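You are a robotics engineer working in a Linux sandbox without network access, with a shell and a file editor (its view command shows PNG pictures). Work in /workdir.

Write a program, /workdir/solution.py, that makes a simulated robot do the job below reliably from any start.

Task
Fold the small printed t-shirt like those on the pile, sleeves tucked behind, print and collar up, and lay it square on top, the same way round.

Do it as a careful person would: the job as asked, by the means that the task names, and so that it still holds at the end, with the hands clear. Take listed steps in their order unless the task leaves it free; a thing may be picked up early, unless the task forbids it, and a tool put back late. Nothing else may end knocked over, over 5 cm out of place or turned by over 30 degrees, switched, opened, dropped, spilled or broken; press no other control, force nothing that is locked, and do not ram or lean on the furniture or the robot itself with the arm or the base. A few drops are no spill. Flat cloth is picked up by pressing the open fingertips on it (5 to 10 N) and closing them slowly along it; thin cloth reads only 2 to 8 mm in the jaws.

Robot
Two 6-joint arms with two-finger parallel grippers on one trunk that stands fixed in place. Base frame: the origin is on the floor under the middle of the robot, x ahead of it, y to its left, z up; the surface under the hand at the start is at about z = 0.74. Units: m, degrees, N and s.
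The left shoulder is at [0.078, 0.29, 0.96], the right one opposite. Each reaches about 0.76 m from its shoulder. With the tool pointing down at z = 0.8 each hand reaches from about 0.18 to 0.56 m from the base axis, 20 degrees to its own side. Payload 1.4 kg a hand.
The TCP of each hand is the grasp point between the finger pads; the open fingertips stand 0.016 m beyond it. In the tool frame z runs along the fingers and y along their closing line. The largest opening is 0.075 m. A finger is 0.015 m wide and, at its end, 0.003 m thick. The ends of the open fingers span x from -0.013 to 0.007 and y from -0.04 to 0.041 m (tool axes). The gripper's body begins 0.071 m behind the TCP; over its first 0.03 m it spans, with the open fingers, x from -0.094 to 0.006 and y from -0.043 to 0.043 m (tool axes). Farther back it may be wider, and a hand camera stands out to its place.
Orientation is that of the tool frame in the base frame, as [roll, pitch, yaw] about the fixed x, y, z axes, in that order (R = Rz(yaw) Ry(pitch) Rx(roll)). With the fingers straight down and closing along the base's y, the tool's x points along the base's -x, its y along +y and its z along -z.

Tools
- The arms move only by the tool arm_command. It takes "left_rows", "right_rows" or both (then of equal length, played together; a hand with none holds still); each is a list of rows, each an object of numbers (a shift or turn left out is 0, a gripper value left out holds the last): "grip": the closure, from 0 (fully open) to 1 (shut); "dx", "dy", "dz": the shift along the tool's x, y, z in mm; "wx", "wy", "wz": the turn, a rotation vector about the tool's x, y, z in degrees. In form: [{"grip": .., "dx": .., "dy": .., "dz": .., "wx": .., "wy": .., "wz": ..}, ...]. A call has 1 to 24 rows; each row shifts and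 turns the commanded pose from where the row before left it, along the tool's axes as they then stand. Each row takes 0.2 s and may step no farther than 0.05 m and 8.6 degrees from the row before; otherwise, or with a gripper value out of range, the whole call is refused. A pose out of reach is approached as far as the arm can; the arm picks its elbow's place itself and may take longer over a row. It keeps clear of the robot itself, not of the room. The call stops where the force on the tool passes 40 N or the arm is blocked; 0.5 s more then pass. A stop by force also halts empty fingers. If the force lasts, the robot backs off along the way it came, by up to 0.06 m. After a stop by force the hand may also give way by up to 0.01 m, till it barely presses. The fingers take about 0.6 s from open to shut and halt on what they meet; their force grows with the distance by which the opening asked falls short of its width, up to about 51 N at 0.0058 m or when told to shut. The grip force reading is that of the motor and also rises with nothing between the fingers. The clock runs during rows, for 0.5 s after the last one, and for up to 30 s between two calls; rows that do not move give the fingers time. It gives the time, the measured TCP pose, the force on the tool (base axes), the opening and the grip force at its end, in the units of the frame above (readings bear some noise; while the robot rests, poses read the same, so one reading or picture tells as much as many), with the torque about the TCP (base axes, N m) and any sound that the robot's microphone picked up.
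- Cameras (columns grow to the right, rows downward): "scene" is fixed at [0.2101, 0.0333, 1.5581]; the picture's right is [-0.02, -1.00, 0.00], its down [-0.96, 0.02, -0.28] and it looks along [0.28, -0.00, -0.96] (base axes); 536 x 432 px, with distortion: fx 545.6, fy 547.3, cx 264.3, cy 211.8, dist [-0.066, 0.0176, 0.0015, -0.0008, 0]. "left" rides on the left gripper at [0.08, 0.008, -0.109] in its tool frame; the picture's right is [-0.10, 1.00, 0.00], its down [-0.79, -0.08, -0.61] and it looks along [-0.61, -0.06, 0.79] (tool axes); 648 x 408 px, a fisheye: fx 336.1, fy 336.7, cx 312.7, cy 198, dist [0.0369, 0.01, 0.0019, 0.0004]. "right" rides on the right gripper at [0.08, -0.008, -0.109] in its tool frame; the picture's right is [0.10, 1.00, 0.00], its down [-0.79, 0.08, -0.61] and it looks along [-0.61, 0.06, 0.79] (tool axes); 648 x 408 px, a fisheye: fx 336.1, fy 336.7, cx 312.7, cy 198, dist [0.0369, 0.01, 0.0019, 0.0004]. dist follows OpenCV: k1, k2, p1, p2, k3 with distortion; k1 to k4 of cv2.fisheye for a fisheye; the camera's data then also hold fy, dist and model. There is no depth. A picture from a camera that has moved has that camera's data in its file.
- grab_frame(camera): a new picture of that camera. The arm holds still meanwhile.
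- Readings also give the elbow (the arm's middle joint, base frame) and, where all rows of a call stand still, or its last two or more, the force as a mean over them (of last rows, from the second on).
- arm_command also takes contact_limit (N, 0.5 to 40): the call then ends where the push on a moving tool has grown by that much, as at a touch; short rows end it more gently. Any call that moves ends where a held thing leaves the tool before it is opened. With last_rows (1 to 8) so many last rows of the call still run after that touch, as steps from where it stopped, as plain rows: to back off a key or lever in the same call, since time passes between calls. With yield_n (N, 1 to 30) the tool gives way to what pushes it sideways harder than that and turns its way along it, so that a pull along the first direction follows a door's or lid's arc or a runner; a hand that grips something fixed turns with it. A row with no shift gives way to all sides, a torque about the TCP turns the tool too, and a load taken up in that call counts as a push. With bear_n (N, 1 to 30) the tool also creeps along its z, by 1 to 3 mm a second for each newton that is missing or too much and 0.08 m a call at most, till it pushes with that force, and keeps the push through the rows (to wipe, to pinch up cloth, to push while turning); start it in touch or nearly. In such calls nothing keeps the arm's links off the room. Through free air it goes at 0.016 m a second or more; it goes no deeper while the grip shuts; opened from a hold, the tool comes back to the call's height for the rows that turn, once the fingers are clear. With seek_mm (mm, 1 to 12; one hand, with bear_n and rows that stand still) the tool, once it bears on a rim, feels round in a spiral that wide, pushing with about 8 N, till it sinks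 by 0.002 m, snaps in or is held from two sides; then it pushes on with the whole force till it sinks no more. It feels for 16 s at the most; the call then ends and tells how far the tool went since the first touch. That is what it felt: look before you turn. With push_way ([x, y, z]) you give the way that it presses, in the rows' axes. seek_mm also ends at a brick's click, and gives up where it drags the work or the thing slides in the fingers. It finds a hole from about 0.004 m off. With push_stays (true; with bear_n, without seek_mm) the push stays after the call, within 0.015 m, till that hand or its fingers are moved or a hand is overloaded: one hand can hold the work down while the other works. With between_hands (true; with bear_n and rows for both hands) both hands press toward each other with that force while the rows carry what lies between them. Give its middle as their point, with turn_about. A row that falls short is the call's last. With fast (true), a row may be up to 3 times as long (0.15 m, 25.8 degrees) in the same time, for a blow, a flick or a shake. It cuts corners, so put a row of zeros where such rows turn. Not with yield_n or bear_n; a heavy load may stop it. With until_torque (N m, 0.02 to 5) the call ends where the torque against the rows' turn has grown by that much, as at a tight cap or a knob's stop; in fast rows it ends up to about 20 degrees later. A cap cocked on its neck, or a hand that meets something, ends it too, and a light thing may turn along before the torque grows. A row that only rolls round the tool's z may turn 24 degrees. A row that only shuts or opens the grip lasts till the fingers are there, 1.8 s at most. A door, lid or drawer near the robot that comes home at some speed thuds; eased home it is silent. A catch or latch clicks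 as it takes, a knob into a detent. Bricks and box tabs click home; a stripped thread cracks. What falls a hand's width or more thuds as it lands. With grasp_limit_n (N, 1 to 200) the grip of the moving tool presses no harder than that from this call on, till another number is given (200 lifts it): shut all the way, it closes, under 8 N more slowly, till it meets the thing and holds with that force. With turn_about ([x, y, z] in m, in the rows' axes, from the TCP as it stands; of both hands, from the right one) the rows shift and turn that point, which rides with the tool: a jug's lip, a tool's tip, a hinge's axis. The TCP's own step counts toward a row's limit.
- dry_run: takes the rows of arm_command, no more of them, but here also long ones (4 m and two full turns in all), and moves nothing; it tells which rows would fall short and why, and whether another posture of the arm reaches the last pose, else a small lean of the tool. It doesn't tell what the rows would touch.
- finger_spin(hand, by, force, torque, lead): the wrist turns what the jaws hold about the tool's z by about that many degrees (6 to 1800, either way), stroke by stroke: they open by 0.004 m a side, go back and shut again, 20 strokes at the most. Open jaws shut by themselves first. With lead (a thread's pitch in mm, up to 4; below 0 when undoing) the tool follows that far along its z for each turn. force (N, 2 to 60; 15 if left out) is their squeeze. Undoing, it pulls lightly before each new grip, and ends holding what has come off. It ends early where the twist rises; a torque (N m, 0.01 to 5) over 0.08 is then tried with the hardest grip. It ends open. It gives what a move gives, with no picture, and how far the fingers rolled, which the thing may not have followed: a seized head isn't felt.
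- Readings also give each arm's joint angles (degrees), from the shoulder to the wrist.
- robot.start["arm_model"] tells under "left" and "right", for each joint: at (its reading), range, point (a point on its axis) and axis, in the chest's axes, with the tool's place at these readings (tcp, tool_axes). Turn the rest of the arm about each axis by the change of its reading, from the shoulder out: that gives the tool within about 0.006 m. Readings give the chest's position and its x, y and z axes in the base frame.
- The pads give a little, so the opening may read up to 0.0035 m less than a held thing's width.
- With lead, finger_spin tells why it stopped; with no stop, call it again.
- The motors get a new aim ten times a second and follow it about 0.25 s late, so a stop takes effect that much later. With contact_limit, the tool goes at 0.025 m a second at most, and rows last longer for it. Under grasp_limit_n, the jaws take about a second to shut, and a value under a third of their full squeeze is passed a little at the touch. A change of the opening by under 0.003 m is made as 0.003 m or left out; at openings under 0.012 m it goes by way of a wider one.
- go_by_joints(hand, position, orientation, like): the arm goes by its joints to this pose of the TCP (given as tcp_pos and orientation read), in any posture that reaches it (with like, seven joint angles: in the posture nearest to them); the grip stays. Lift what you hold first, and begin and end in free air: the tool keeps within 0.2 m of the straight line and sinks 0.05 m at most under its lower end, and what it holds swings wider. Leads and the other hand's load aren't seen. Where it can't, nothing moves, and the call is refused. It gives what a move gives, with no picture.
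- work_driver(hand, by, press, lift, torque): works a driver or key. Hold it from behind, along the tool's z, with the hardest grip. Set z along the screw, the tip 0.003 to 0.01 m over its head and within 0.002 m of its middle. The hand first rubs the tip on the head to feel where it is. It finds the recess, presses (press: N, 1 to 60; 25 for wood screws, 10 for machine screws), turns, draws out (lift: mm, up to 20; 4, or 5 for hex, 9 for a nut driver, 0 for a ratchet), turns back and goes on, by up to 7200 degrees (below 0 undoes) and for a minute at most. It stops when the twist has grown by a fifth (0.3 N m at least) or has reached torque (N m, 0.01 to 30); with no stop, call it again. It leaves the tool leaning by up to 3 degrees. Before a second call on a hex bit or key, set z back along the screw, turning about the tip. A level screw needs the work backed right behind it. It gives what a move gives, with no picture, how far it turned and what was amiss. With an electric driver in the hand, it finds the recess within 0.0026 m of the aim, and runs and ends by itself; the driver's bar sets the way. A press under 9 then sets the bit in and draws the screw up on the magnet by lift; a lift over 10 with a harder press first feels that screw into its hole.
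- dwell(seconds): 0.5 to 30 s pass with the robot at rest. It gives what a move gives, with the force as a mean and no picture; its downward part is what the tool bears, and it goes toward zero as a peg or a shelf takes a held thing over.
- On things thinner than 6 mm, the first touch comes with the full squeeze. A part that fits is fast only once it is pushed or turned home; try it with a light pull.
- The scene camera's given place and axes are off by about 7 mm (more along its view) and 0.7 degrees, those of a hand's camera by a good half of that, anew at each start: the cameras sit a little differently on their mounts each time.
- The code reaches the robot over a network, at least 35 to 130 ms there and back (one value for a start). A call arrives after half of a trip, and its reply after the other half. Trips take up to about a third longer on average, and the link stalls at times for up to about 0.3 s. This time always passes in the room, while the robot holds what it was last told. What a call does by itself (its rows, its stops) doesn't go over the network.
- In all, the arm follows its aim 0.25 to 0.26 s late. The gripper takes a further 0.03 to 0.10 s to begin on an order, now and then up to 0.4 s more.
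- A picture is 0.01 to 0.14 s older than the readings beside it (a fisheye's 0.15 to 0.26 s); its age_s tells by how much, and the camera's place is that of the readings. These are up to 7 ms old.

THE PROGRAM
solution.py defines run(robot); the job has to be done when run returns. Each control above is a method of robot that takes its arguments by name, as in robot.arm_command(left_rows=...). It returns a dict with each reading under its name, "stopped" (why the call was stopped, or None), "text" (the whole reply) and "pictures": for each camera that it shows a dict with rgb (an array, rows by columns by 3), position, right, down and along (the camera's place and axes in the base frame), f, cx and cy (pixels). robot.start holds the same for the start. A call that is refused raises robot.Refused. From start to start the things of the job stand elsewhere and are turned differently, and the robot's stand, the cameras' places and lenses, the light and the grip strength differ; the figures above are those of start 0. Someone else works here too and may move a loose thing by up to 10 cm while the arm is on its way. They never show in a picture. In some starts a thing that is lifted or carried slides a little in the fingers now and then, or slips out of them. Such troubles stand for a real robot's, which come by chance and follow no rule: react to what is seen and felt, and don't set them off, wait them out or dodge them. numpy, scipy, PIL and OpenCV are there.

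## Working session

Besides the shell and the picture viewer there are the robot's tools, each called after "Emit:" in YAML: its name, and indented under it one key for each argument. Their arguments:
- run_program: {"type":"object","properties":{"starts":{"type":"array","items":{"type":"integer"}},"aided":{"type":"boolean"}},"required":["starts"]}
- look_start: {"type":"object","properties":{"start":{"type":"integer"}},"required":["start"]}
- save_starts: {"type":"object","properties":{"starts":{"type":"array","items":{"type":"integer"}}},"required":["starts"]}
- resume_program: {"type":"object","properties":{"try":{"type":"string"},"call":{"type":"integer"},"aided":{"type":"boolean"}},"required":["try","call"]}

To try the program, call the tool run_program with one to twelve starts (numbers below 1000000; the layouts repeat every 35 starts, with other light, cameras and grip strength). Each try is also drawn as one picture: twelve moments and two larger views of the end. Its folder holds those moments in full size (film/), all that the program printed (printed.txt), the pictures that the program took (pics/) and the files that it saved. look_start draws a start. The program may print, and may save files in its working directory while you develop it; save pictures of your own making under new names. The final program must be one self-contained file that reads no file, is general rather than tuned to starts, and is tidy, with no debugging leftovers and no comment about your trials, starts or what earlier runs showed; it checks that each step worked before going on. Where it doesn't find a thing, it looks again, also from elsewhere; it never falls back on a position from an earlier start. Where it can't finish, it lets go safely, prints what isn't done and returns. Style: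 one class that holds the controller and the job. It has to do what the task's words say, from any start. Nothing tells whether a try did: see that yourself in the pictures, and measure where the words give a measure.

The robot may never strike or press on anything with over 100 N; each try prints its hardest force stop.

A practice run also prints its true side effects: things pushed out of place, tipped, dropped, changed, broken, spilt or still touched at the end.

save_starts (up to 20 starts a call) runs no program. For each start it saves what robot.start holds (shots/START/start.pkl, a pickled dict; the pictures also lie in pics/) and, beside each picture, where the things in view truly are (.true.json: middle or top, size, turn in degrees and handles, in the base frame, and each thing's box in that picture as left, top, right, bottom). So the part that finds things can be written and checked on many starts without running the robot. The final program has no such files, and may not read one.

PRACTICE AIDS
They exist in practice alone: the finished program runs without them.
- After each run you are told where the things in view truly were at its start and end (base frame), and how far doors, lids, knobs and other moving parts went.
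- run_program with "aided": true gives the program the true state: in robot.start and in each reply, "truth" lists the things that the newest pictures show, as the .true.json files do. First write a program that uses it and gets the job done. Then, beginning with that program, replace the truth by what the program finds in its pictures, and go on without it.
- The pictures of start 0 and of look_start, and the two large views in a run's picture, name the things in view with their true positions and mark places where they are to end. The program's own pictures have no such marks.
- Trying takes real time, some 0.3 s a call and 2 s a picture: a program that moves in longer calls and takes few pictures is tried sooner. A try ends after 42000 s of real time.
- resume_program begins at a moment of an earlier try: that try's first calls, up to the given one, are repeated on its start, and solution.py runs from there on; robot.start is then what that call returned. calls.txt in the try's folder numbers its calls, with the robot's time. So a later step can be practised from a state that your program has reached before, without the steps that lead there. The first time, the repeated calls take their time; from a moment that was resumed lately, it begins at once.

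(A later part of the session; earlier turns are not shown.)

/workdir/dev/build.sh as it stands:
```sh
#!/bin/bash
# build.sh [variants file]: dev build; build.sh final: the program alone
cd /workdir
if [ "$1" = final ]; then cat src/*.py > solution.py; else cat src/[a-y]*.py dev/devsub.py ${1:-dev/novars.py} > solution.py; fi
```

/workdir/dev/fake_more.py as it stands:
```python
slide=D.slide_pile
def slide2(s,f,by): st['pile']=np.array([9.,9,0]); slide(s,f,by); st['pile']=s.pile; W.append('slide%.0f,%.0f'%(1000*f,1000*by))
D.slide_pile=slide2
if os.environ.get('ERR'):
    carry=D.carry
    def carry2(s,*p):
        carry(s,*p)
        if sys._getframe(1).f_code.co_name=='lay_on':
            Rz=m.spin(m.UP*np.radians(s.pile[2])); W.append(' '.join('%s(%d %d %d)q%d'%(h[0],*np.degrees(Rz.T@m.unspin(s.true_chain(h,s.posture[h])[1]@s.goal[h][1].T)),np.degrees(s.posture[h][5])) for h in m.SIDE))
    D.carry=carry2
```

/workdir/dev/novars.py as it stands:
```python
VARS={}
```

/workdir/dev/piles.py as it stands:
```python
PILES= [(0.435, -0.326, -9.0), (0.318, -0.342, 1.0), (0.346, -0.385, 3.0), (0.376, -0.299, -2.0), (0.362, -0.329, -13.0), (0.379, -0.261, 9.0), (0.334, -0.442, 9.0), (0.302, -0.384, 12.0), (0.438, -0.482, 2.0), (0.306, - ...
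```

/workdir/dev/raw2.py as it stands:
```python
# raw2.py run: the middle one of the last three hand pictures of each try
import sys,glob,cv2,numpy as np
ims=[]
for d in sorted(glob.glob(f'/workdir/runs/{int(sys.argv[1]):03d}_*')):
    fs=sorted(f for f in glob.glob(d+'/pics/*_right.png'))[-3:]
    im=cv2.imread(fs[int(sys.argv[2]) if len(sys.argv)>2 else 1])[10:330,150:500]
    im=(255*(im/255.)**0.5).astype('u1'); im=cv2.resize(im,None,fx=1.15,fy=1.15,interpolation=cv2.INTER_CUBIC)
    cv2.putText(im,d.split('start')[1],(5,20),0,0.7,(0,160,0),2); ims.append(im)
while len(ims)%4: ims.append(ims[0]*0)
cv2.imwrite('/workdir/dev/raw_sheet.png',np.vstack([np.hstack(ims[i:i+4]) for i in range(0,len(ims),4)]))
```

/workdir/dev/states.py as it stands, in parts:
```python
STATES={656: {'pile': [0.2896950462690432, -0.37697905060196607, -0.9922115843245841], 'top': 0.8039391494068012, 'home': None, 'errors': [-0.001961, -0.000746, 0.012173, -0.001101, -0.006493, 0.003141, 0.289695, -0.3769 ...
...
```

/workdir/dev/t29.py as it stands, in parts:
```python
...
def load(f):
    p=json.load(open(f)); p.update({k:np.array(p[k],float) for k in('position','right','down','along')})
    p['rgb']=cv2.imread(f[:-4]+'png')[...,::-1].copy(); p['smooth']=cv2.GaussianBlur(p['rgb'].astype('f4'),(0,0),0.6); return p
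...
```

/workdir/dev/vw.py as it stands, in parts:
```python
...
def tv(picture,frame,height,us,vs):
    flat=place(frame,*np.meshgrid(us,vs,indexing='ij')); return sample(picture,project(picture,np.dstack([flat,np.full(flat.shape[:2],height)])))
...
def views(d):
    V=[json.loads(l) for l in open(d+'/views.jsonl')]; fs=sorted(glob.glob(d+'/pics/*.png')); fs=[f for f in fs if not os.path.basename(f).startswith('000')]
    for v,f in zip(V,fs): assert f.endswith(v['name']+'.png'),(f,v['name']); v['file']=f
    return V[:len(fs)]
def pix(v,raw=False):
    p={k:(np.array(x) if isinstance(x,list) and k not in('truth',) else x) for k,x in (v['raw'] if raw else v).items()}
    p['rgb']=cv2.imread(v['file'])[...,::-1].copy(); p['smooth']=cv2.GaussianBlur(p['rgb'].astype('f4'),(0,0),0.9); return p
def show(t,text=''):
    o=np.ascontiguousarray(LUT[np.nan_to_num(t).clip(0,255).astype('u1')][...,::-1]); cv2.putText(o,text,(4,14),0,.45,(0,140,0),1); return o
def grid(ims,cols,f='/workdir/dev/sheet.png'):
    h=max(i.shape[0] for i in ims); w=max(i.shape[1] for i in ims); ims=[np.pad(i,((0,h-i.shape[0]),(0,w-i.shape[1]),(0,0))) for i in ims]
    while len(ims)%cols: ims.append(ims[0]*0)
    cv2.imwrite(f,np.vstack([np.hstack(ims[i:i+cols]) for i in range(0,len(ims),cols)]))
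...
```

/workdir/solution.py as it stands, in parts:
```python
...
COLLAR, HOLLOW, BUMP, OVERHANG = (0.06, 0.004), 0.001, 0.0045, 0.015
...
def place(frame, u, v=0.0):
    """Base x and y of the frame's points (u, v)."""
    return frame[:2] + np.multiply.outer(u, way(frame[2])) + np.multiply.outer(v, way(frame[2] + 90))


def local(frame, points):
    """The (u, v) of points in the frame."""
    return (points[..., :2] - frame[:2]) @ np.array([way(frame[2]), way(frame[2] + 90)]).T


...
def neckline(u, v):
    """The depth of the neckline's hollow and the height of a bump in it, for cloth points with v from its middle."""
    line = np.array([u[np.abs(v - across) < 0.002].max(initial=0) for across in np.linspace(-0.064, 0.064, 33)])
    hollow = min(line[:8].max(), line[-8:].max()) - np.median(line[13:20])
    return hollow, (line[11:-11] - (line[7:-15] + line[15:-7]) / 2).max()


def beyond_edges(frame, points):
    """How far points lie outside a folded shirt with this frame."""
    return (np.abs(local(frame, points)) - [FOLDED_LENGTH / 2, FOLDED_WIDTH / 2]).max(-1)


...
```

Emit:
resume_program:
  try: "054_start650"
  call: 104
  aided: true

```text
start 650: the program ran to its end; ended at 331 s after 73 calls; force stops 0; side effects: tee pile was pushed out of place; picture: runs/059_start650/film.png
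truly, at the start (base frame, m): small printed t-shirt middle [0.506, -0.032, 0.742], its own corners (two of the hem, then the upper outer ends) [[0.286, 0.149, 0.742], [0.264, -0.183, 0.742], [0.604, -0.292, 0.743], [0.637, 0.212, 0.743]], the middle of its top edge [0.709, -0.046, 0.742], 100% lying open; folded printed t-shirt middle [0.437, -0.429, 0.792], turned -94.0 degrees; folded printed t-shirt middle [0.44, -0.438, 0.771], turned -93.0 degrees; folded printed t-shirt middle [0.446, -0.434, 0.75], turned -95.0 degrees
truly, at the end (base frame, m): small printed t-shirt middle [0.443, -0.285, 0.816], its own corners (two of the hem, then the upper outer ends) [[0.526, -0.224, 0.805], [0.535, -0.333, 0.811], [0.526, -0.298, 0.805], [0.48, -0.274, 0.821]], the middle of its top edge [0.557, -0.286, 0.803], 29% lying open; folded printed t-shirt middle [0.441, -0.282, 0.792], turned -94.0 degrees; folded printed t-shirt middle [0.445, -0.29, 0.771], turned -92.0 degrees; folded printed t-shirt middle [0.449, -0.291, 0.75], turned -92.0 degrees; banded t-shirt roll middle [0.472, -0.648, 0.76], turned -89.0 degrees
truly, parts that move: brown carton left bottom flap turns from 90 (shut) to 0 (open) degrees: 0 at the start, 0 to 0 on the way, 0 at the end; brown carton left wall turns from 90 (shut) to 0 (open) degrees: 2 at the start, 2 to 2 on the way, 2 at the end; brown carton front bottom flap turns from 90 (shut) to 0 (open) degrees: 0 at the start, 0 to 0 on the way, 0 at the end; brown carton left top flap turns from 90 (shut) to 0 (open) degrees: 0 at the start, 0 to 0 on the way, 0 at the end; brown carton front top flap turns from 90 (shut) to 0 (open) degrees: 0 at the start, 0 to 0 on the way, 0 at the end
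collar 23 L 87 R 78 hollow -5.6 bump 8.0
look     top 53 mid [-3, 5] 20 neck [107, 29] 11 corners [[-98, 83], [-92, -78], [88, 86], [91, -97]] hem [[83, 57], [90, -19]] pile [-1. -4.]
   press 1 [ 0.065 -0.03 ] [ 0.005 -0.035]
collar -13 L 88 R 105 hollow 1.8 bump 2.1
look     top 45 mid [1, -5] 17 neck [108, 0] 2 corners [[-92, -80], [-92, 79], [90, 86], [109, -99]] hem [[84, 56], [97, -49]] pile [-1. -4.]
   press 1 [0.065 0.04 ] [0.005 0.022]
collar -13 L 93 R 102 hollow 5.5 bump 2.0
look     top 41 mid [2, -3] 17 neck [113, 3] 0 corners [[-94, 79], [-91, -79], [90, 97], [107, -95]] hem [[81, 61], [96, -46]] pile [-1. -4.]
   press 1 [0.065 0.04 ] [0.005 0.019]
collar -12 L 94 R 101 hollow 5.7 bump 1.0
look     top 41 mid [2, -2] 17 neck [114, 5] 1 corners [[-94, 79], [-91, -79], [89, 98], [96, -110]] hem [[79, 62], [97, -44]] pile [-1. -4.]
   press 1 [0.065 0.041] [0.005 0.017]
collar -12 L 93 R 101 hollow 5.7 bump 2.0
look     top 41 mid [2, -2] 17 neck [114, 6] 1 corners [[-94, 79], [-91, -79], [89, 98], [96, -110]] hem [[79, 63], [97, -44]] pile [-1. -4.]
   press 1 [0.065 0.041] [0.005 0.018]
   press 8 [-0.08  -0.045] [0 0]
collar -11 L 94 R 105 hollow 7.1 bump 1.9
look     top 35 mid [2, -3] 14 neck [116, 4] 1 corners [[-99, 77], [-90, -79], [89, 100], [99, -109]] hem [[81, 64], [97, -44]] pile [-1. -4.]
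True
```

```bash
cd /workdir && dev/build.sh final; cat > dev/t34.py <<'E'
exec(open('/workdir/dev/vw.py').read()); exec(open('/workdir/dev/states.py').read())
d=sorted(glob.glob('/workdir/runs/'+sys.argv[1]+'*'))[0]; n=int(d.split('start')[1].split('_')[0]); S=STATES[n]; F=np.array(S['pile'])
V=[v for v in views(d) if v['tag']=='views_of']; ims=[]
for k in range(0,len(V),3):
    W=[tv(pix(v),F,S['top']+0.016,np.arange(0.15,-0.14,-0.001),np.arange(0.13,-0.13,-0.001)) for v in V[k:k+3]]; m=W[1]
    for o in W[2],W[0]: m=np.where(np.isnan(m),o,m)
    o=show(m,f'{n} {k//3}'); cv2.rectangle(o,(130-94,150-114),(130+94,150+114),(0,200,0),1); ims.append(o)
grid(ims,6)
E
python3 dev/t34.py 059
```

```text
(no output)
```

View /workdir/dev/sheet.png

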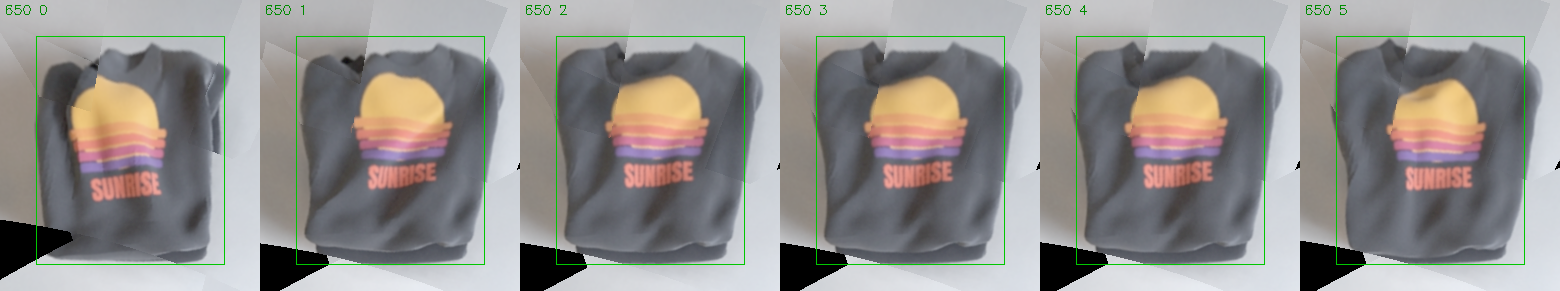

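```bash
cd /workdir && dev/build.sh && python3 dev/fake.py 0 18 2>&1 | tail -8; dev/build.sh final; awk 'length>120' solution.py; python3 -c "import solution; print('ok')"; diff solution_052.py solution.py; cp solution.py solution_060.py; rm -rf src_060; cp -r src src_060
```

```text
Trouble in 'make neat': the shirt's collar is crumpled
Trouble in 'make neat': the shirt's collar is crumpled
Not done: make neat
Trouble in 'make neat': the shirt's collar is crumpled
Trouble in 'make neat': the shirt's collar is crumpled
Not done: make neat
0 cpu 6 sim 454.8 slide0,60; slide-0,-66
18 cpu 5 sim 389.7 lay_on@120 body-23; release@126 body-12
ok
68,69c68,70
< # Where the collar's middle lies in the frame of the print on a folded shirt.
< COLLAR = (0.06, 0.004)
---
> # Where the collar's middle lies in the frame of the print on a folded shirt; the least hollow
> # and the highest bump of a smooth neckline; and how far cloth may stick out over the pile's edge.
> COLLAR, HOLLOW, BUMP, OVERHANG = (0.06, 0.004), 0.001, 0.0045, 0.015
269,272c270,274
< def buckled(u, v):
<     """Whether the neckline of cloth with these points, v from the collar's middle, has a bump in its hollow."""
<     neckline = np.array([u[np.abs(v - across) < 0.002].max(initial=0) for across in np.linspace(-0.036, 0.036, 19)])
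<     return (neckline[4:-4] - (neckline[:-8] + neckline[8:]) / 2).max() > 0.0045
---
> def neckline(u, v):
>     """The depth of the neckline's hollow and the height of a bump in it, for cloth points with v from its middle."""
>     line = np.array([u[np.abs(v - across) < 0.002].max(initial=0) for across in np.linspace(-0.064, 0.064, 33)])
>     hollow = min(line[:8].max(), line[-8:].max()) - np.median(line[13:20])
>     return hollow, (line[11:-11] - (line[7:-15] + line[15:-7]) / 2).max()
1016c1018,1019
<             by = min(abs(off) + slack * buckled(u, v - collar), room[side])
---
>             hollow, bump = neckline(u, v - collar)
>             by = min(abs(off) + slack * (hollow < HOLLOW or bump > BUMP), room[side])
1022c1025,1027
<     def pat_flat(self):
---
>     def make_neat(self):
>         """Strokes the folded shirt straight, pats it flat and checks how it lies."""
>         self.straighten()
1024,1025d1028
< 
<     def check_shirt(self):
1027c1030,1031
<         if np.abs(local(self.pile, mark)).max() > 0.03 or abs(local(self.pile, place(mark, *COLLAR))[1]) > 0.035:
---
>         collar, (u, v) = local(self.pile, place(mark, *COLLAR))[1], local(self.pile, points).T
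>         if np.abs(local(self.pile, mark)).max() > 0.03 or abs(collar) > 0.025:
1029,1030c1033,1036
<         if (beyond_edges(self.pile, points) > 0.025).sum() > 20:
<             raise Trouble("the shirt reaches out over the pile's edge")
---
>         if (beyond_edges(self.pile, points) > OVERHANG).sum() > 20:
>             raise Trouble("the shirt sticks out over the pile's edge")
>         if neckline(u, v - collar)[0] < HOLLOW:
>             raise Trouble("the shirt's collar is crumpled")
1059,1060c1065
<         steps = [self.find_things, self.tuck_first_side, self.tuck_second_side, self.fold_onto_pile, self.straighten,
<                  self.pat_flat, self.check_shirt]
---
>         steps = [self.find_things, self.tuck_first_side, self.tuck_second_side, self.fold_onto_pile, self.make_neat]
```

```bash
cd /workdir && grep -n "look_at_top" -A2 dev/fake.py | head; cat > dev/t35.py <<'E'
exec(open('/workdir/dev/vw.py').read())
N=0
for f in sorted(glob.glob('/tmp/looks/*.pkl')):
    n=int(os.path.basename(f)[:-4]); L=pickle.load(open(f,'rb'))
    if not L: continue
    k=max([i for i,l in enumerate(L) if l['stroke'] is not None],default=len(L)-2)+1; l=L[min(k,len(L)-1)]; N+=1
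    F=l['pile']; col=local(F,place(l['mark'],*COLLAR))[1]; u,v=local(F,l['pts']).T
    bad=[np.abs(local(F,l['mark'])).max()>0.03 or abs(col)>0.025,(beyond_edges(F,l['pts'])>OVERHANG).sum()>20,neckline(u,v-col)[0]<HOLLOW]
    if any(bad): print(n,[bool(b) for b in bad])
print(N,'end looks checked')
E
python3 dev/t35.py; cmp solution.py solution_060.py && echo same
```

```text
52:    D.align=lambda *a,**k:True; D.find_tucked=lambda s,F,side:F; D.find_strip=lambda s,F:F; D.widths=np.zeros(3); D.look_at_top=lambda s:(list(s.views_of(s.pile,s.top+0.02)),setattr(s,"mark",s.pile),(s.pile,m.place(s.pile,np.array([0.06,0.06]),np.array([0.09,-0.07]))))[2]
53-    if os.path.exists('/workdir/dev/fake_more.py'): exec(open('/workdir/dev/fake_more.py').read(),dict(globals(),**locals()))
54-    t=time.time(); m.run(f); return ' '.join(map(str,(i,'cpu %.0f'%(time.time()-t),'sim',f.now['time'],'; '.join(W))))
650 [False, False, True]
656 [False, True, False]
57 end looks checked
same
```

Emit:
run_program:
  starts: [659,660,661,662,663,664,665,666,667,668,669,670]

```text
start 659: the program ran to its end; ended at 208 s after 111 calls; force stops 0; side effects: none; picture: runs/060_start659/film.png
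truly, at the start (base frame, m): small printed t-shirt middle [0.486, 0.029, 0.742], its own corners (two of the hem, then the upper outer ends) [[0.265, 0.209, 0.742], [0.245, -0.124, 0.742], [0.586, -0.23, 0.743], [0.616, 0.274, 0.743]], the middle of its top edge [0.689, 0.017, 0.742], 100% lying open; folded printed t-shirt middle [0.307, -0.353, 0.792], turned -103.0 degrees; folded printed t-shirt middle [0.308, -0.367, 0.771], turned -102.0 degrees; folded printed t-shirt middle [0.315, -0.36, 0.75], turned -104.0 degrees
truly, at the end (base frame, m): small printed t-shirt middle [0.292, -0.352, 0.816], its own corners (two of the hem, then the upper outer ends) [[0.379, -0.352, 0.811], [0.361, -0.443, 0.811], [0.311, -0.397, 0.808], [0.357, -0.358, 0.814]], the middle of its top edge [0.395, -0.366, 0.807], 27% lying open; folded printed t-shirt middle [0.307, -0.353, 0.792], turned -103.0 degrees; folded printed t-shirt middle [0.308, -0.367, 0.771], turned -102.0 degrees; folded printed t-shirt middle [0.315, -0.36, 0.75], turned -104.0 degrees; banded t-shirt roll middle [0.422, -0.598, 0.76], turned -89.0 degrees
truly, parts that move: brown carton left bottom flap turns from 90 (shut) to 0 (open) degrees: 0 at the start, 0 to 0 on the way, 0 at the end; brown carton left wall turns from 90 (shut) to 0 (open) degrees: 2 at the start, 2 to 2 on the way, 2 at the end; brown carton front bottom flap turns from 90 (shut) to 0 (open) degrees: 0 at the start, 0 to 0 on the way, 0 at the end
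The shirt lies folded on the pile.

start 660: the program ran to its end; ended at 199 s after 111 calls; force stops 0; side effects: none; picture: runs/060_start660/film.png
truly, at the start (base frame, m): small printed t-shirt middle [0.438, 0.022, 0.742], its own corners (two of the hem, then the upper outer ends) [[0.231, 0.218, 0.742], [0.186, -0.112, 0.742], [0.518, -0.243, 0.743], [0.586, 0.257, 0.743]], the middle of its top edge [0.639, -0.005, 0.742], 100% lying open; folded printed t-shirt middle [0.374, -0.389, 0.792], turned -79.0 degrees; folded printed t-shirt middle [0.38, -0.389, 0.771], turned -78.0 degrees; folded printed t-shirt middle [0.385, -0.382, 0.75], turned -81.0 degrees
truly, at the end (base frame, m): small printed t-shirt middle [0.357, -0.385, 0.814], its own corners (two of the hem, then the upper outer ends) [[0.421, -0.32, 0.806], [0.471, -0.432, 0.813], [0.375, -0.376, 0.811], [0.435, -0.395, 0.808]], the middle of its top edge [0.464, -0.367, 0.804], 28% lying open; folded printed t-shirt middle [0.374, -0.389, 0.792], turned -79.0 degrees; folded printed t-shirt middle [0.38, -0.389, 0.771], turned -78.0 degrees; folded printed t-shirt middle [0.385, -0.382, 0.75], turned -81.0 degrees; banded t-shirt roll middle [0.422, -0.598, 0.76], turned -89.0 degrees
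truly, parts that move: brown carton left bottom flap turns from 90 (shut) to 0 (open) degrees: 0 at the start, 0 to 0 on the way, 0 at the end; brown carton left wall turns from 90 (shut) to 0 (open) degrees: 2 at the start, 2 to 2 on the way, 2 at the end; brown carton front bottom flap turns from 90 (shut) to 0 (open) degrees: 0 at the start, 0 to 0 on the way, 0 at the end; brown carton left top flap turns from 90 (shut) to 0 (open) degrees: 0 at the start, 0 to 0 on the way, 0 at the end
The shirt lies folded on the pile.

start 661: the program ran to its end; ended at 242 s after 128 calls; force stops 0; side effects: none; picture: runs/060_start661/film.png
truly, at the start (base frame, m): small printed t-shirt middle [0.488, 0.082, 0.742], its own corners (two of the hem, then the upper outer ends) [[0.245, 0.231, 0.742], [0.27, -0.101, 0.742], [0.621, -0.161, 0.743], [0.583, 0.343, 0.743]], the middle of its top edge [0.69, 0.098, 0.742], 100% lying open; folded printed t-shirt middle [0.398, -0.325, 0.792], turned -91.0 degrees; folded printed t-shirt middle [0.402, -0.333, 0.771], turned -90.0 degrees; folded printed t-shirt middle [0.407, -0.329, 0.75], turned -93.0 degrees
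truly, at the end (base frame, m): small printed t-shirt middle [0.394, -0.316, 0.815], its own corners (two of the hem, then the upper outer ends) [[0.463, -0.296, 0.806], [0.482, -0.351, 0.804], [0.429, -0.32, 0.813], [0.477, -0.328, 0.81]], the middle of its top edge [0.507, -0.332, 0.804], 28% lying open; folded printed t-shirt middle [0.398, -0.325, 0.792], turned -91.0 degrees; folded printed t-shirt middle [0.402, -0.332, 0.771], turned -90.0 degrees; folded printed t-shirt middle [0.407, -0.329, 0.75], turned -93.0 degrees; banded t-shirt roll middle [0.472, -0.548, 0.76], turned -89.0 degrees
truly, parts that move: brown carton left bottom flap turns from 90 (shut) to 0 (open) degrees: 0 at the start, 0 to 0 on the way, 0 at the end; brown carton left wall turns from 90 (shut) to 0 (open) degrees: 2 at the start, 2 to 2 on the way, 2 at the end; brown carton front bottom flap turns from 90 (shut) to 0 (open) degrees: 0 at the start, 0 to 0 on the way, 0 at the end; brown carton left top flap turns from 90 (shut) to 0 (open) degrees: 0 at the start, 0 to 0 on the way, 0 at the end
The shirt lies folded on the pile.

start 662: the program ran to its end; ended at 209 s after 111 calls; force stops 0; side effects: none; picture: runs/060_start662/film.png
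truly, at the start (base frame, m): small printed t-shirt middle [0.476, 0.024, 0.742], its own corners (two of the hem, then the upper outer ends) [[0.251, 0.199, 0.742], [0.239, -0.134, 0.742], [0.582, -0.233, 0.743], [0.6, 0.272, 0.743]], the middle of its top edge [0.679, 0.016, 0.742], 100% lying open; folded printed t-shirt middle [0.306, -0.345, 0.792], turned -87.0 degrees; folded printed t-shirt middle [0.312, -0.348, 0.771], turned -85.0 degrees; folded printed t-shirt middle [0.318, -0.344, 0.75], turned -88.0 degrees
truly, at the end (base frame, m): small printed t-shirt middle [0.294, -0.343, 0.816], its own corners (two of the hem, then the upper outer ends) [[0.381, -0.324, 0.81], [0.386, -0.395, 0.813], [0.322, -0.334, 0.814], [0.359, -0.348, 0.809]], the middle of its top edge [0.388, -0.332, 0.804], 28% lying open; folded printed t-shirt middle [0.306, -0.345, 0.792], turned -86.0 degrees; folded printed t-shirt middle [0.312, -0.348, 0.771], turned -85.0 degrees; folded printed t-shirt middle [0.318, -0.344, 0.75], turned -88.0 degrees; banded t-shirt roll middle [0.422, -0.598, 0.76], turned -89.0 degrees
truly, parts that move: brown carton left bottom flap turns from 90 (shut) to 0 (open) degrees: 0 at the start, 0 to 0 on the way, 0 at the end; brown carton left wall turns from 90 (shut) to 0 (open) degrees: 2 at the start, 2 to 2 on the way, 2 at the end
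The shirt lies folded on the pile.

start 663: the program ran to its end; ended at 360 s after 182 calls; force stops 0; side effects: none; picture: runs/060_start663/film.png
truly, at the start (base frame, m): small printed t-shirt middle [0.428, -0.054, 0.742], its own corners (two of the hem, then the upper outer ends) [[0.191, 0.105, 0.742], [0.202, -0.228, 0.742], [0.551, -0.302, 0.742], [0.534, 0.202, 0.743]], the middle of its top edge [0.631, -0.047, 0.742], 100% lying open; folded printed t-shirt middle [0.319, -0.464, 0.792], turned -94.0 degrees; folded printed t-shirt middle [0.322, -0.474, 0.771], turned -93.0 degrees; folded printed t-shirt middle [0.328, -0.47, 0.75], turned -96.0 degrees
truly, at the end (base frame, m): small printed t-shirt middle [0.305, -0.461, 0.816], its own corners (two of the hem, then the upper outer ends) [[0.386, -0.41, 0.807], [0.355, -0.483, 0.813], [0.368, -0.431, 0.815], [0.34, -0.46, 0.817]], the middle of its top edge [0.421, -0.456, 0.804], 28% lying open; folded printed t-shirt middle [0.324, -0.466, 0.792], turned -94.0 degrees; folded printed t-shirt middle [0.328, -0.47, 0.771], turned -94.0 degrees; folded printed t-shirt middle [0.331, -0.47, 0.75], turned -94.0 degrees; banded t-shirt roll middle [0.422, -0.698, 0.76], turned -89.0 degrees
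truly, parts that move: brown carton left bottom flap turns from 90 (shut) to 0 (open) degrees: 0 at the start, 0 to 0 on the way, 0 at the end; brown carton front bottom flap turns from 90 (shut) to 0 (open) degrees: 0 at the start, 0 to 0 on the way, 0 at the end; brown carton left wall turns from 90 (shut) to 0 (open) degrees: 2 at the start, 2 to 2 on the way, 2 at the end; brown carton left top flap turns from 90 (shut) to 0 (open) degrees: 0 at the start, 0 to 0 on the way, 0 at the end
The shirt lies folded on the pile.

start 664: the program ran to its end; ended at 217 s after 111 calls; force stops 0; side effects: none; picture: runs/060_start664/film.png
truly, at the start (base frame, m): small printed t-shirt middle [0.448, 0.024, 0.742], its own corners (two of the hem, then the upper outer ends) [[0.221, 0.196, 0.742], [0.213, -0.137, 0.742], [0.557, -0.231, 0.743], [0.569, 0.273, 0.743]], the middle of its top edge [0.651, 0.019, 0.742], 100% lying open; folded printed t-shirt middle [0.312, -0.337, 0.792], turned -84.0 degrees; folded printed t-shirt middle [0.318, -0.338, 0.771], turned -82.0 degrees; folded printed t-shirt middle [0.323, -0.333, 0.75], turned -85.0 degrees
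truly, at the end (base frame, m): small printed t-shirt middle [0.302, -0.337, 0.816], its own corners (two of the hem, then the upper outer ends) [[0.372, -0.319, 0.808], [0.4, -0.402, 0.804], [0.331, -0.369, 0.815], [0.379, -0.317, 0.819]], the middle of its top edge [0.411, -0.331, 0.806], 28% lying open; folded printed t-shirt middle [0.311, -0.337, 0.792], turned -84.0 degrees; folded printed t-shirt middle [0.318, -0.338, 0.771], turned -82.0 degrees; folded printed t-shirt middle [0.323, -0.333, 0.75], turned -85.0 degrees; banded t-shirt roll middle [0.422, -0.598, 0.76], turned -89.0 degrees
truly, parts that move: brown carton left bottom flap turns from 90 (shut) to 0 (open) degrees: 0 at the start, 0 to 0 on the way, 0 at the end
The shirt lies folded on the pile.

start 665: the program ran to its end; ended at 275 s after 139 calls; force stops 0; side effects: none; picture: runs/060_start665/film.png
truly, at the start (base frame, m): small printed t-shirt middle [0.454, 0.096, 0.742], its own corners (two of the hem, then the upper outer ends) [[0.226, 0.268, 0.742], [0.219, -0.065, 0.742], [0.563, -0.159, 0.743], [0.575, 0.345, 0.743]], the middle of its top edge [0.657, 0.091, 0.742], 100% lying open; folded printed t-shirt middle [0.435, -0.326, 0.792], turned -99.0 degrees; folded printed t-shirt middle [0.437, -0.34, 0.771], turned -98.0 degrees; folded printed t-shirt middle [0.443, -0.335, 0.75], turned -101.0 degrees
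truly, at the end (base frame, m): small printed t-shirt middle [0.432, -0.316, 0.816], its own corners (two of the hem, then the upper outer ends) [[0.503, -0.315, 0.808], [0.518, -0.369, 0.808], [0.461, -0.281, 0.816], [0.485, -0.356, 0.819]], the middle of its top edge [0.543, -0.34, 0.804], 26% lying open; folded printed t-shirt middle [0.44, -0.323, 0.792], turned -100.0 degrees; folded printed t-shirt middle [0.442, -0.332, 0.771], turned -99.0 degrees; folded printed t-shirt middle [0.447, -0.334, 0.75], turned -99.0 degrees; banded t-shirt roll middle [0.472, -0.548, 0.76], turned -89.0 degrees
truly, parts that move: brown carton left bottom flap turns from 90 (shut) to 0 (open) degrees: 0 at the start, 0 to 0 on the way, 0 at the end; brown carton front bottom flap turns from 90 (shut) to 0 (open) degrees: 0 at the start, 0 to 0 on the way, 0 at the end; brown carton left wall turns from 90 (shut) to 0 (open) degrees: 2 at the start, 2 to 2 on the way, 2 at the end; brown carton left top flap turns from 90 (shut) to 0 (open) degrees: 0 at the start, 0 to 0 on the way, 0 at the end; brown carton front top flap turns from 90 (shut) to 0 (open) degrees: 0 at the start, 0 to 0 on the way, 0 at the end
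The shirt lies folded on the pile.

start 666: the program ran to its end; ended at 230 s after 121 calls; force stops 0; side effects: none; picture: runs/060_start666/film.png
truly, at the start (base frame, m): small printed t-shirt middle [0.448, 0.034, 0.742], its own corners (two of the hem, then the upper outer ends) [[0.245, 0.235, 0.742], [0.193, -0.094, 0.742], [0.522, -0.233, 0.743], [0.6, 0.265, 0.743]], the middle of its top edge [0.648, 0.003, 0.742], 100% lying open; folded printed t-shirt middle [0.318, -0.342, 0.792], turned -89.0 degrees; folded printed t-shirt middle [0.324, -0.348, 0.771], turned -88.0 degrees; folded printed t-shirt middle [0.327, -0.344, 0.75], turned -91.0 degrees
truly, at the end (base frame, m): small printed t-shirt middle [0.306, -0.336, 0.816], its own corners (two of the hem, then the upper outer ends) [[0.375, -0.309, 0.808], [0.4, -0.36, 0.814], [0.328, -0.334, 0.809], [0.386, -0.351, 0.815]], the middle of its top edge [0.42, -0.342, 0.804], 28% lying open; folded printed t-shirt middle [0.318, -0.342, 0.792], turned -89.0 degrees; folded printed t-shirt middle [0.324, -0.348, 0.771], turned -88.0 degrees; folded printed t-shirt middle [0.327, -0.344, 0.75], turned -91.0 degrees; banded t-shirt roll middle [0.422, -0.598, 0.76], turned -89.0 degrees
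truly, parts that move: brown carton left bottom flap turns from 90 (shut) to 0 (open) degrees: 0 at the start, 0 to 0 on the way, 0 at the end; brown carton left wall turns from 90 (shut) to 0 (open) degrees: 2 at the start, 2 to 2 on the way, 2 at the end; brown carton front bottom flap turns from 90 (shut) to 0 (open) degrees: 0 at the start, 0 to 0 on the way, 0 at the end
The shirt lies folded on the pile.

start 667: the program ran to its end; ended at 214 s after 120 calls; force stops 0; side effects: none; picture: runs/060_start667/film.png
truly, at the start (base frame, m): small printed t-shirt middle [0.513, 0.005, 0.742], its own corners (two of the hem, then the upper outer ends) [[0.289, 0.182, 0.742], [0.274, -0.151, 0.742], [0.616, -0.253, 0.743], [0.639, 0.252, 0.743]], the middle of its top edge [0.716, -0.004, 0.742], 100% lying open; folded printed t-shirt middle [0.346, -0.385, 0.792], turned -87.0 degrees; folded printed t-shirt middle [0.353, -0.389, 0.771], turned -86.0 degrees; folded printed t-shirt middle [0.358, -0.384, 0.75], turned -89.0 degrees
truly, at the end (base frame, m): small printed t-shirt middle [0.333, -0.383, 0.816], its own corners (two of the hem, then the upper outer ends) [[0.402, -0.366, 0.807], [0.417, -0.444, 0.808], [0.363, -0.36, 0.812], [0.394, -0.366, 0.811]], the middle of its top edge [0.445, -0.371, 0.804], 28% lying open; folded printed t-shirt middle [0.346, -0.385, 0.792], turned -87.0 degrees; folded printed t-shirt middle [0.353, -0.389, 0.771], turned -86.0 degrees; folded printed t-shirt middle [0.358, -0.384, 0.75], turned -89.0 degrees; banded t-shirt roll middle [0.422, -0.598, 0.76], turned -89.0 degrees
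truly, parts that move: brown carton left bottom flap turns from 90 (shut) to 0 (open) degrees: 0 at the start, 0 to 0 on the way, 0 at the end; brown carton left wall turns from 90 (shut) to 0 (open) degrees: 2 at the start, 2 to 2 on the way, 2 at the end; brown carton front bottom flap turns from 90 (shut) to 0 (open) degrees: 0 at the start, 0 to 0 on the way, 0 at the end; brown carton left top flap turns from 90 (shut) to 0 (open) degrees: 0 at the start, 0 to 0 on the way, 0 at the end
The shirt lies folded on the pile.

start 668: the program ran to its end; ended at 207 s after 118 calls; force stops 0; side effects: none; picture: runs/060_start668/film.png
truly, at the start (base frame, m): small printed t-shirt middle [0.493, 0.084, 0.742], its own corners (two of the hem, then the upper outer ends) [[0.253, 0.238, 0.742], [0.271, -0.094, 0.742], [0.621, -0.161, 0.743], [0.594, 0.342, 0.743]], the middle of its top edge [0.696, 0.095, 0.742], 100% lying open; folded printed t-shirt middle [0.376, -0.299, 0.792], turned -92.0 degrees; folded printed t-shirt middle [0.379, -0.307, 0.771], turned -91.0 degrees; folded printed t-shirt middle [0.385, -0.303, 0.75], turned -94.0 degrees
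truly, at the end (base frame, m): small printed t-shirt middle [0.368, -0.296, 0.815], its own corners (two of the hem, then the upper outer ends) [[0.445, -0.285, 0.815], [0.456, -0.358, 0.804], [0.395, -0.299, 0.818], [0.433, -0.287, 0.809]], the middle of its top edge [0.48, -0.303, 0.804], 27% lying open; folded printed t-shirt middle [0.376, -0.299, 0.792], turned -92.0 degrees; folded printed t-shirt middle [0.379, -0.307, 0.771], turned -91.0 degrees; folded printed t-shirt middle [0.385, -0.303, 0.75], turned -94.0 degrees; banded t-shirt roll middle [0.472, -0.548, 0.76], turned -89.0 degrees
truly, parts that move: brown carton left bottom flap turns from 90 (shut) to 0 (open) degrees: 0 at the start, 0 to 0 on the way, 0 at the end; brown carton left wall turns from 90 (shut) to 0 (open) degrees: 2 at the start, 2 to 2 on the way, 2 at the end; brown carton front bottom flap turns from 90 (shut) to 0 (open) degrees: 0 at the start, 0 to 0 on the way, 0 at the end
The shirt lies folded on the pile.

start 669: the program ran to its end; ended at 285 s after 154 calls; force stops 0; side effects: none; picture: runs/060_start669/film.png
truly, at the start (base frame, m): small printed t-shirt middle [0.432, 0.071, 0.742], its own corners (two of the hem, then the upper outer ends) [[0.212, 0.252, 0.742], [0.19, -0.08, 0.742], [0.529, -0.189, 0.743], [0.564, 0.315, 0.743]], the middle of its top edge [0.635, 0.057, 0.742], 100% lying open; folded printed t-shirt middle [0.362, -0.329, 0.792], turned -103.0 degrees; folded printed t-shirt middle [0.363, -0.343, 0.771], turned -102.0 degrees; folded printed t-shirt middle [0.37, -0.337, 0.75], turned -104.0 degrees
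truly, at the end (base frame, m): small printed t-shirt middle [0.352, -0.332, 0.816], its own corners (two of the hem, then the upper outer ends) [[0.42, -0.342, 0.811], [0.423, -0.417, 0.805], [0.37, -0.328, 0.818], [0.4, -0.336, 0.819]], the middle of its top edge [0.465, -0.373, 0.805], 27% lying open; folded printed t-shirt middle [0.362, -0.329, 0.792], turned -103.0 degrees; folded printed t-shirt middle [0.363, -0.343, 0.771], turned -102.0 degrees; folded printed t-shirt middle [0.37, -0.337, 0.75], turned -104.0 degrees; banded t-shirt roll middle [0.422, -0.548, 0.76], turned -89.0 degrees; brown carton left bottom flap middle [0.43, -0.73, 0.748], turned to 0.0 degrees (shut 90.0, open 0.0)
truly, parts that move: brown carton left bottom flap turns from 90 (shut) to 0 (open) degrees: 0 at the start, 0 to 0 on the way, 0 at the end; brown carton front bottom flap turns from 90 (shut) to 0 (open) degrees: 0 at the start, 0 to 0 on the way, 0 at the end; brown carton left wall turns from 90 (shut) to 0 (open) degrees: 2 at the start, 2 to 2 on the way, 2 at the end; brown carton left top flap turns from 90 (shut) to 0 (open) degrees: 0 at the start, 0 to 0 on the way, 0 at the end; brown carton front top flap turns from 90 (shut) to 0 (open) degrees: 0 at the start, 0 to 0 on the way, 0 at the end
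The shirt lies folded on the pile.

start 670: the program ran to its end; ended at 234 s after 126 calls; force stops 0; side effects: none; picture: runs/060_start670/film.png
truly, at the start (base frame, m): small printed t-shirt middle [0.455, 0.147, 0.742], its own corners (two of the hem, then the upper outer ends) [[0.23, 0.322, 0.742], [0.217, -0.011, 0.742], [0.56, -0.11, 0.743], [0.579, 0.394, 0.743]], the middle of its top edge [0.658, 0.139, 0.742], 100% lying open; folded printed t-shirt middle [0.379, -0.261, 0.792], turned -81.0 degrees; folded printed t-shirt middle [0.386, -0.262, 0.771], turned -80.0 degrees; folded printed t-shirt middle [0.39, -0.255, 0.75], turned -83.0 degrees
truly, at the end (base frame, m): small printed t-shirt middle [0.372, -0.26, 0.815], its own corners (two of the hem, then the upper outer ends) [[0.464, -0.239, 0.809], [0.462, -0.291, 0.806], [0.401, -0.256, 0.828], [0.438, -0.259, 0.812]], the middle of its top edge [0.486, -0.249, 0.804], 27% lying open; folded printed t-shirt middle [0.379, -0.261, 0.792], turned -81.0 degrees; folded printed t-shirt middle [0.386, -0.262, 0.771], turned -80.0 degrees; folded printed t-shirt middle [0.39, -0.255, 0.75], turned -83.0 degrees; banded t-shirt roll middle [0.472, -0.498, 0.76], turned -89.0 degrees; brown carton left bottom flap middle [0.48, -0.68, 0.748], turned to 0.0 degrees (shut 90.0, open 0.0); brown carton front bottom flap middle [0.476, -0.71, 0.742], turned to 0.0 degrees (shut 90.0, open 0.0)
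truly, parts that move: brown carton left bottom flap turns from 90 (shut) to 0 (open) degrees: 0 at the start, 0 to 0 on the way, 0 at the end; brown carton front bottom flap turns from 90 (shut) to 0 (open) degrees: 0 at the start, 0 to 0 on the way, 0 at the end; brown carton left wall turns from 90 (shut) to 0 (open) degrees: 2 at the start, 2 to 2 on the way, 2 at the end; brown carton left top flap turns from 90 (shut) to 0 (open) degrees: 0 at the start, 0 to 0 on the way, 0 at the end
The shirt lies folded on the pile.
```

```bash
cd /workdir && cmp solution.py solution_060.py && grep -c '^60 ' dev/ends.txt; grep -q '^60 ' dev/ends.txt || cat >> dev/ends.txt <<'E'
60 659 0.307 -0.353 -103  0.307 -0.353 -103  0.292 -0.352 0.816  0.395 -0.366 0.807
60 660 0.374 -0.389 -79  0.374 -0.389 -79  0.357 -0.385 0.814  0.464 -0.367 0.804
60 661 0.398 -0.325 -91  0.398 -0.325 -91  0.394 -0.316 0.815  0.507 -0.332 0.804
60 662 0.306 -0.345 -87  0.306 -0.345 -86  0.294 -0.343 0.816  0.388 -0.332 0.804
60 663 0.319 -0.464 -94  0.324 -0.466 -94  0.305 -0.461 0.816  0.421 -0.456 0.804
60 664 0.312 -0.337 -84  0.311 -0.337 -84  0.302 -0.337 0.816  0.411 -0.331 0.806
60 665 0.435 -0.326 -99  0.44 -0.323 -100  0.432 -0.316 0.816  0.543 -0.34 0.804
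60 666 0.318 -0.342 -89  0.318 -0.342 -89  0.306 -0.336 0.816  0.42 -0.342 0.804
60 667 0.346 -0.385 -87  0.346 -0.385 -87  0.333 -0.383 0.816  0.445 -0.371 0.804
60 668 0.376 -0.299 -92  0.376 -0.299 -92  0.368 -0.296 0.815  0.48 -0.303 0.804
60 669 0.362 -0.329 -103  0.362 -0.329 -103  0.352 -0.332 0.816  0.465 -0.373 0.805
60 670 0.379 -0.261 -81  0.379 -0.261 -81  0.372 -0.26 0.815  0.486 -0.249 0.804
E
python3 dev/fin2.py 60; python3 dev/raw2.py 60 1
```

```text
0
659 [True, True, True] u -132..100 v -99..94 size 233 x 194 widths [175. 176. 185. 187. 179.] true middle [-15.  -2.] neck [89.  7.] pile moved 0
660 [True, True, True] u -121..103 v -92..106 size 225 x 199 widths [172. 179. 197. 188. 187.] true middle [-16.   7.] neck [93.  4.] pile moved 0
661 [True, True, True] u -109..113 v -85..100 size 223 x 186 widths [171. 174. 181. 181. 172.] true middle [-4.  9.] neck [109.  -5.] pile moved 0
662 [True, True, True] u -123..103 v -91..105 size 227 x 197 widths [178. 176. 178. 188. 186.] true middle [-12.   3.] neck [83.  7.] pile moved 0
663 [True, True, True] u -122..102 v -90..99 size 225 x 190 widths [157. 172. 182. 188. 179.] true middle [-19.   4.] neck [96. 17.] pile moved 5
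664 [True, True, True] u -116..110 v -96..91 size 227 x 188 widths [176. 180. 178. 186. 185.] true middle [-9.  1.] neck [100.  -4.] pile moved 1
665 [True, True, True] u -113..105 v -82..96 size 219 x 179 widths [162. 164. 168. 171. 176.] true middle [-9.  6.] neck [104.   1.] pile moved 5
666 [True, True, True] u -133..106 v -89..97 size 240 x 187 widths [176. 175. 176. 177. 176.] true middle [-12.   6.] neck [102.  -2.] pile moved 0
667 [True, True, True] u -121..106 v -94..95 size 228 x 190 widths [172. 175. 176. 186. 188.] true middle [-13.   3.] neck [100.   9.] pile moved 0
668 [True, True, True] u -116..111 v -88..94 size 228 x 183 widths [169. 170. 175. 181. 181.] true middle [-8.  3.] neck [104.  -0.] pile moved 0
669 [True, True, True] u -109..109 v -95..86 size 219 x 182 widths [173. 168. 172. 177. 176.] true middle [-9. -5.] neck [110. -20.] pile moved 0
670 [True, True, True] u -112..108 v -89..94 size 221 x 184 widths [163. 165. 174. 180. 184.] true middle [-7.  2.] neck [108.  -5.] pile moved 0
```

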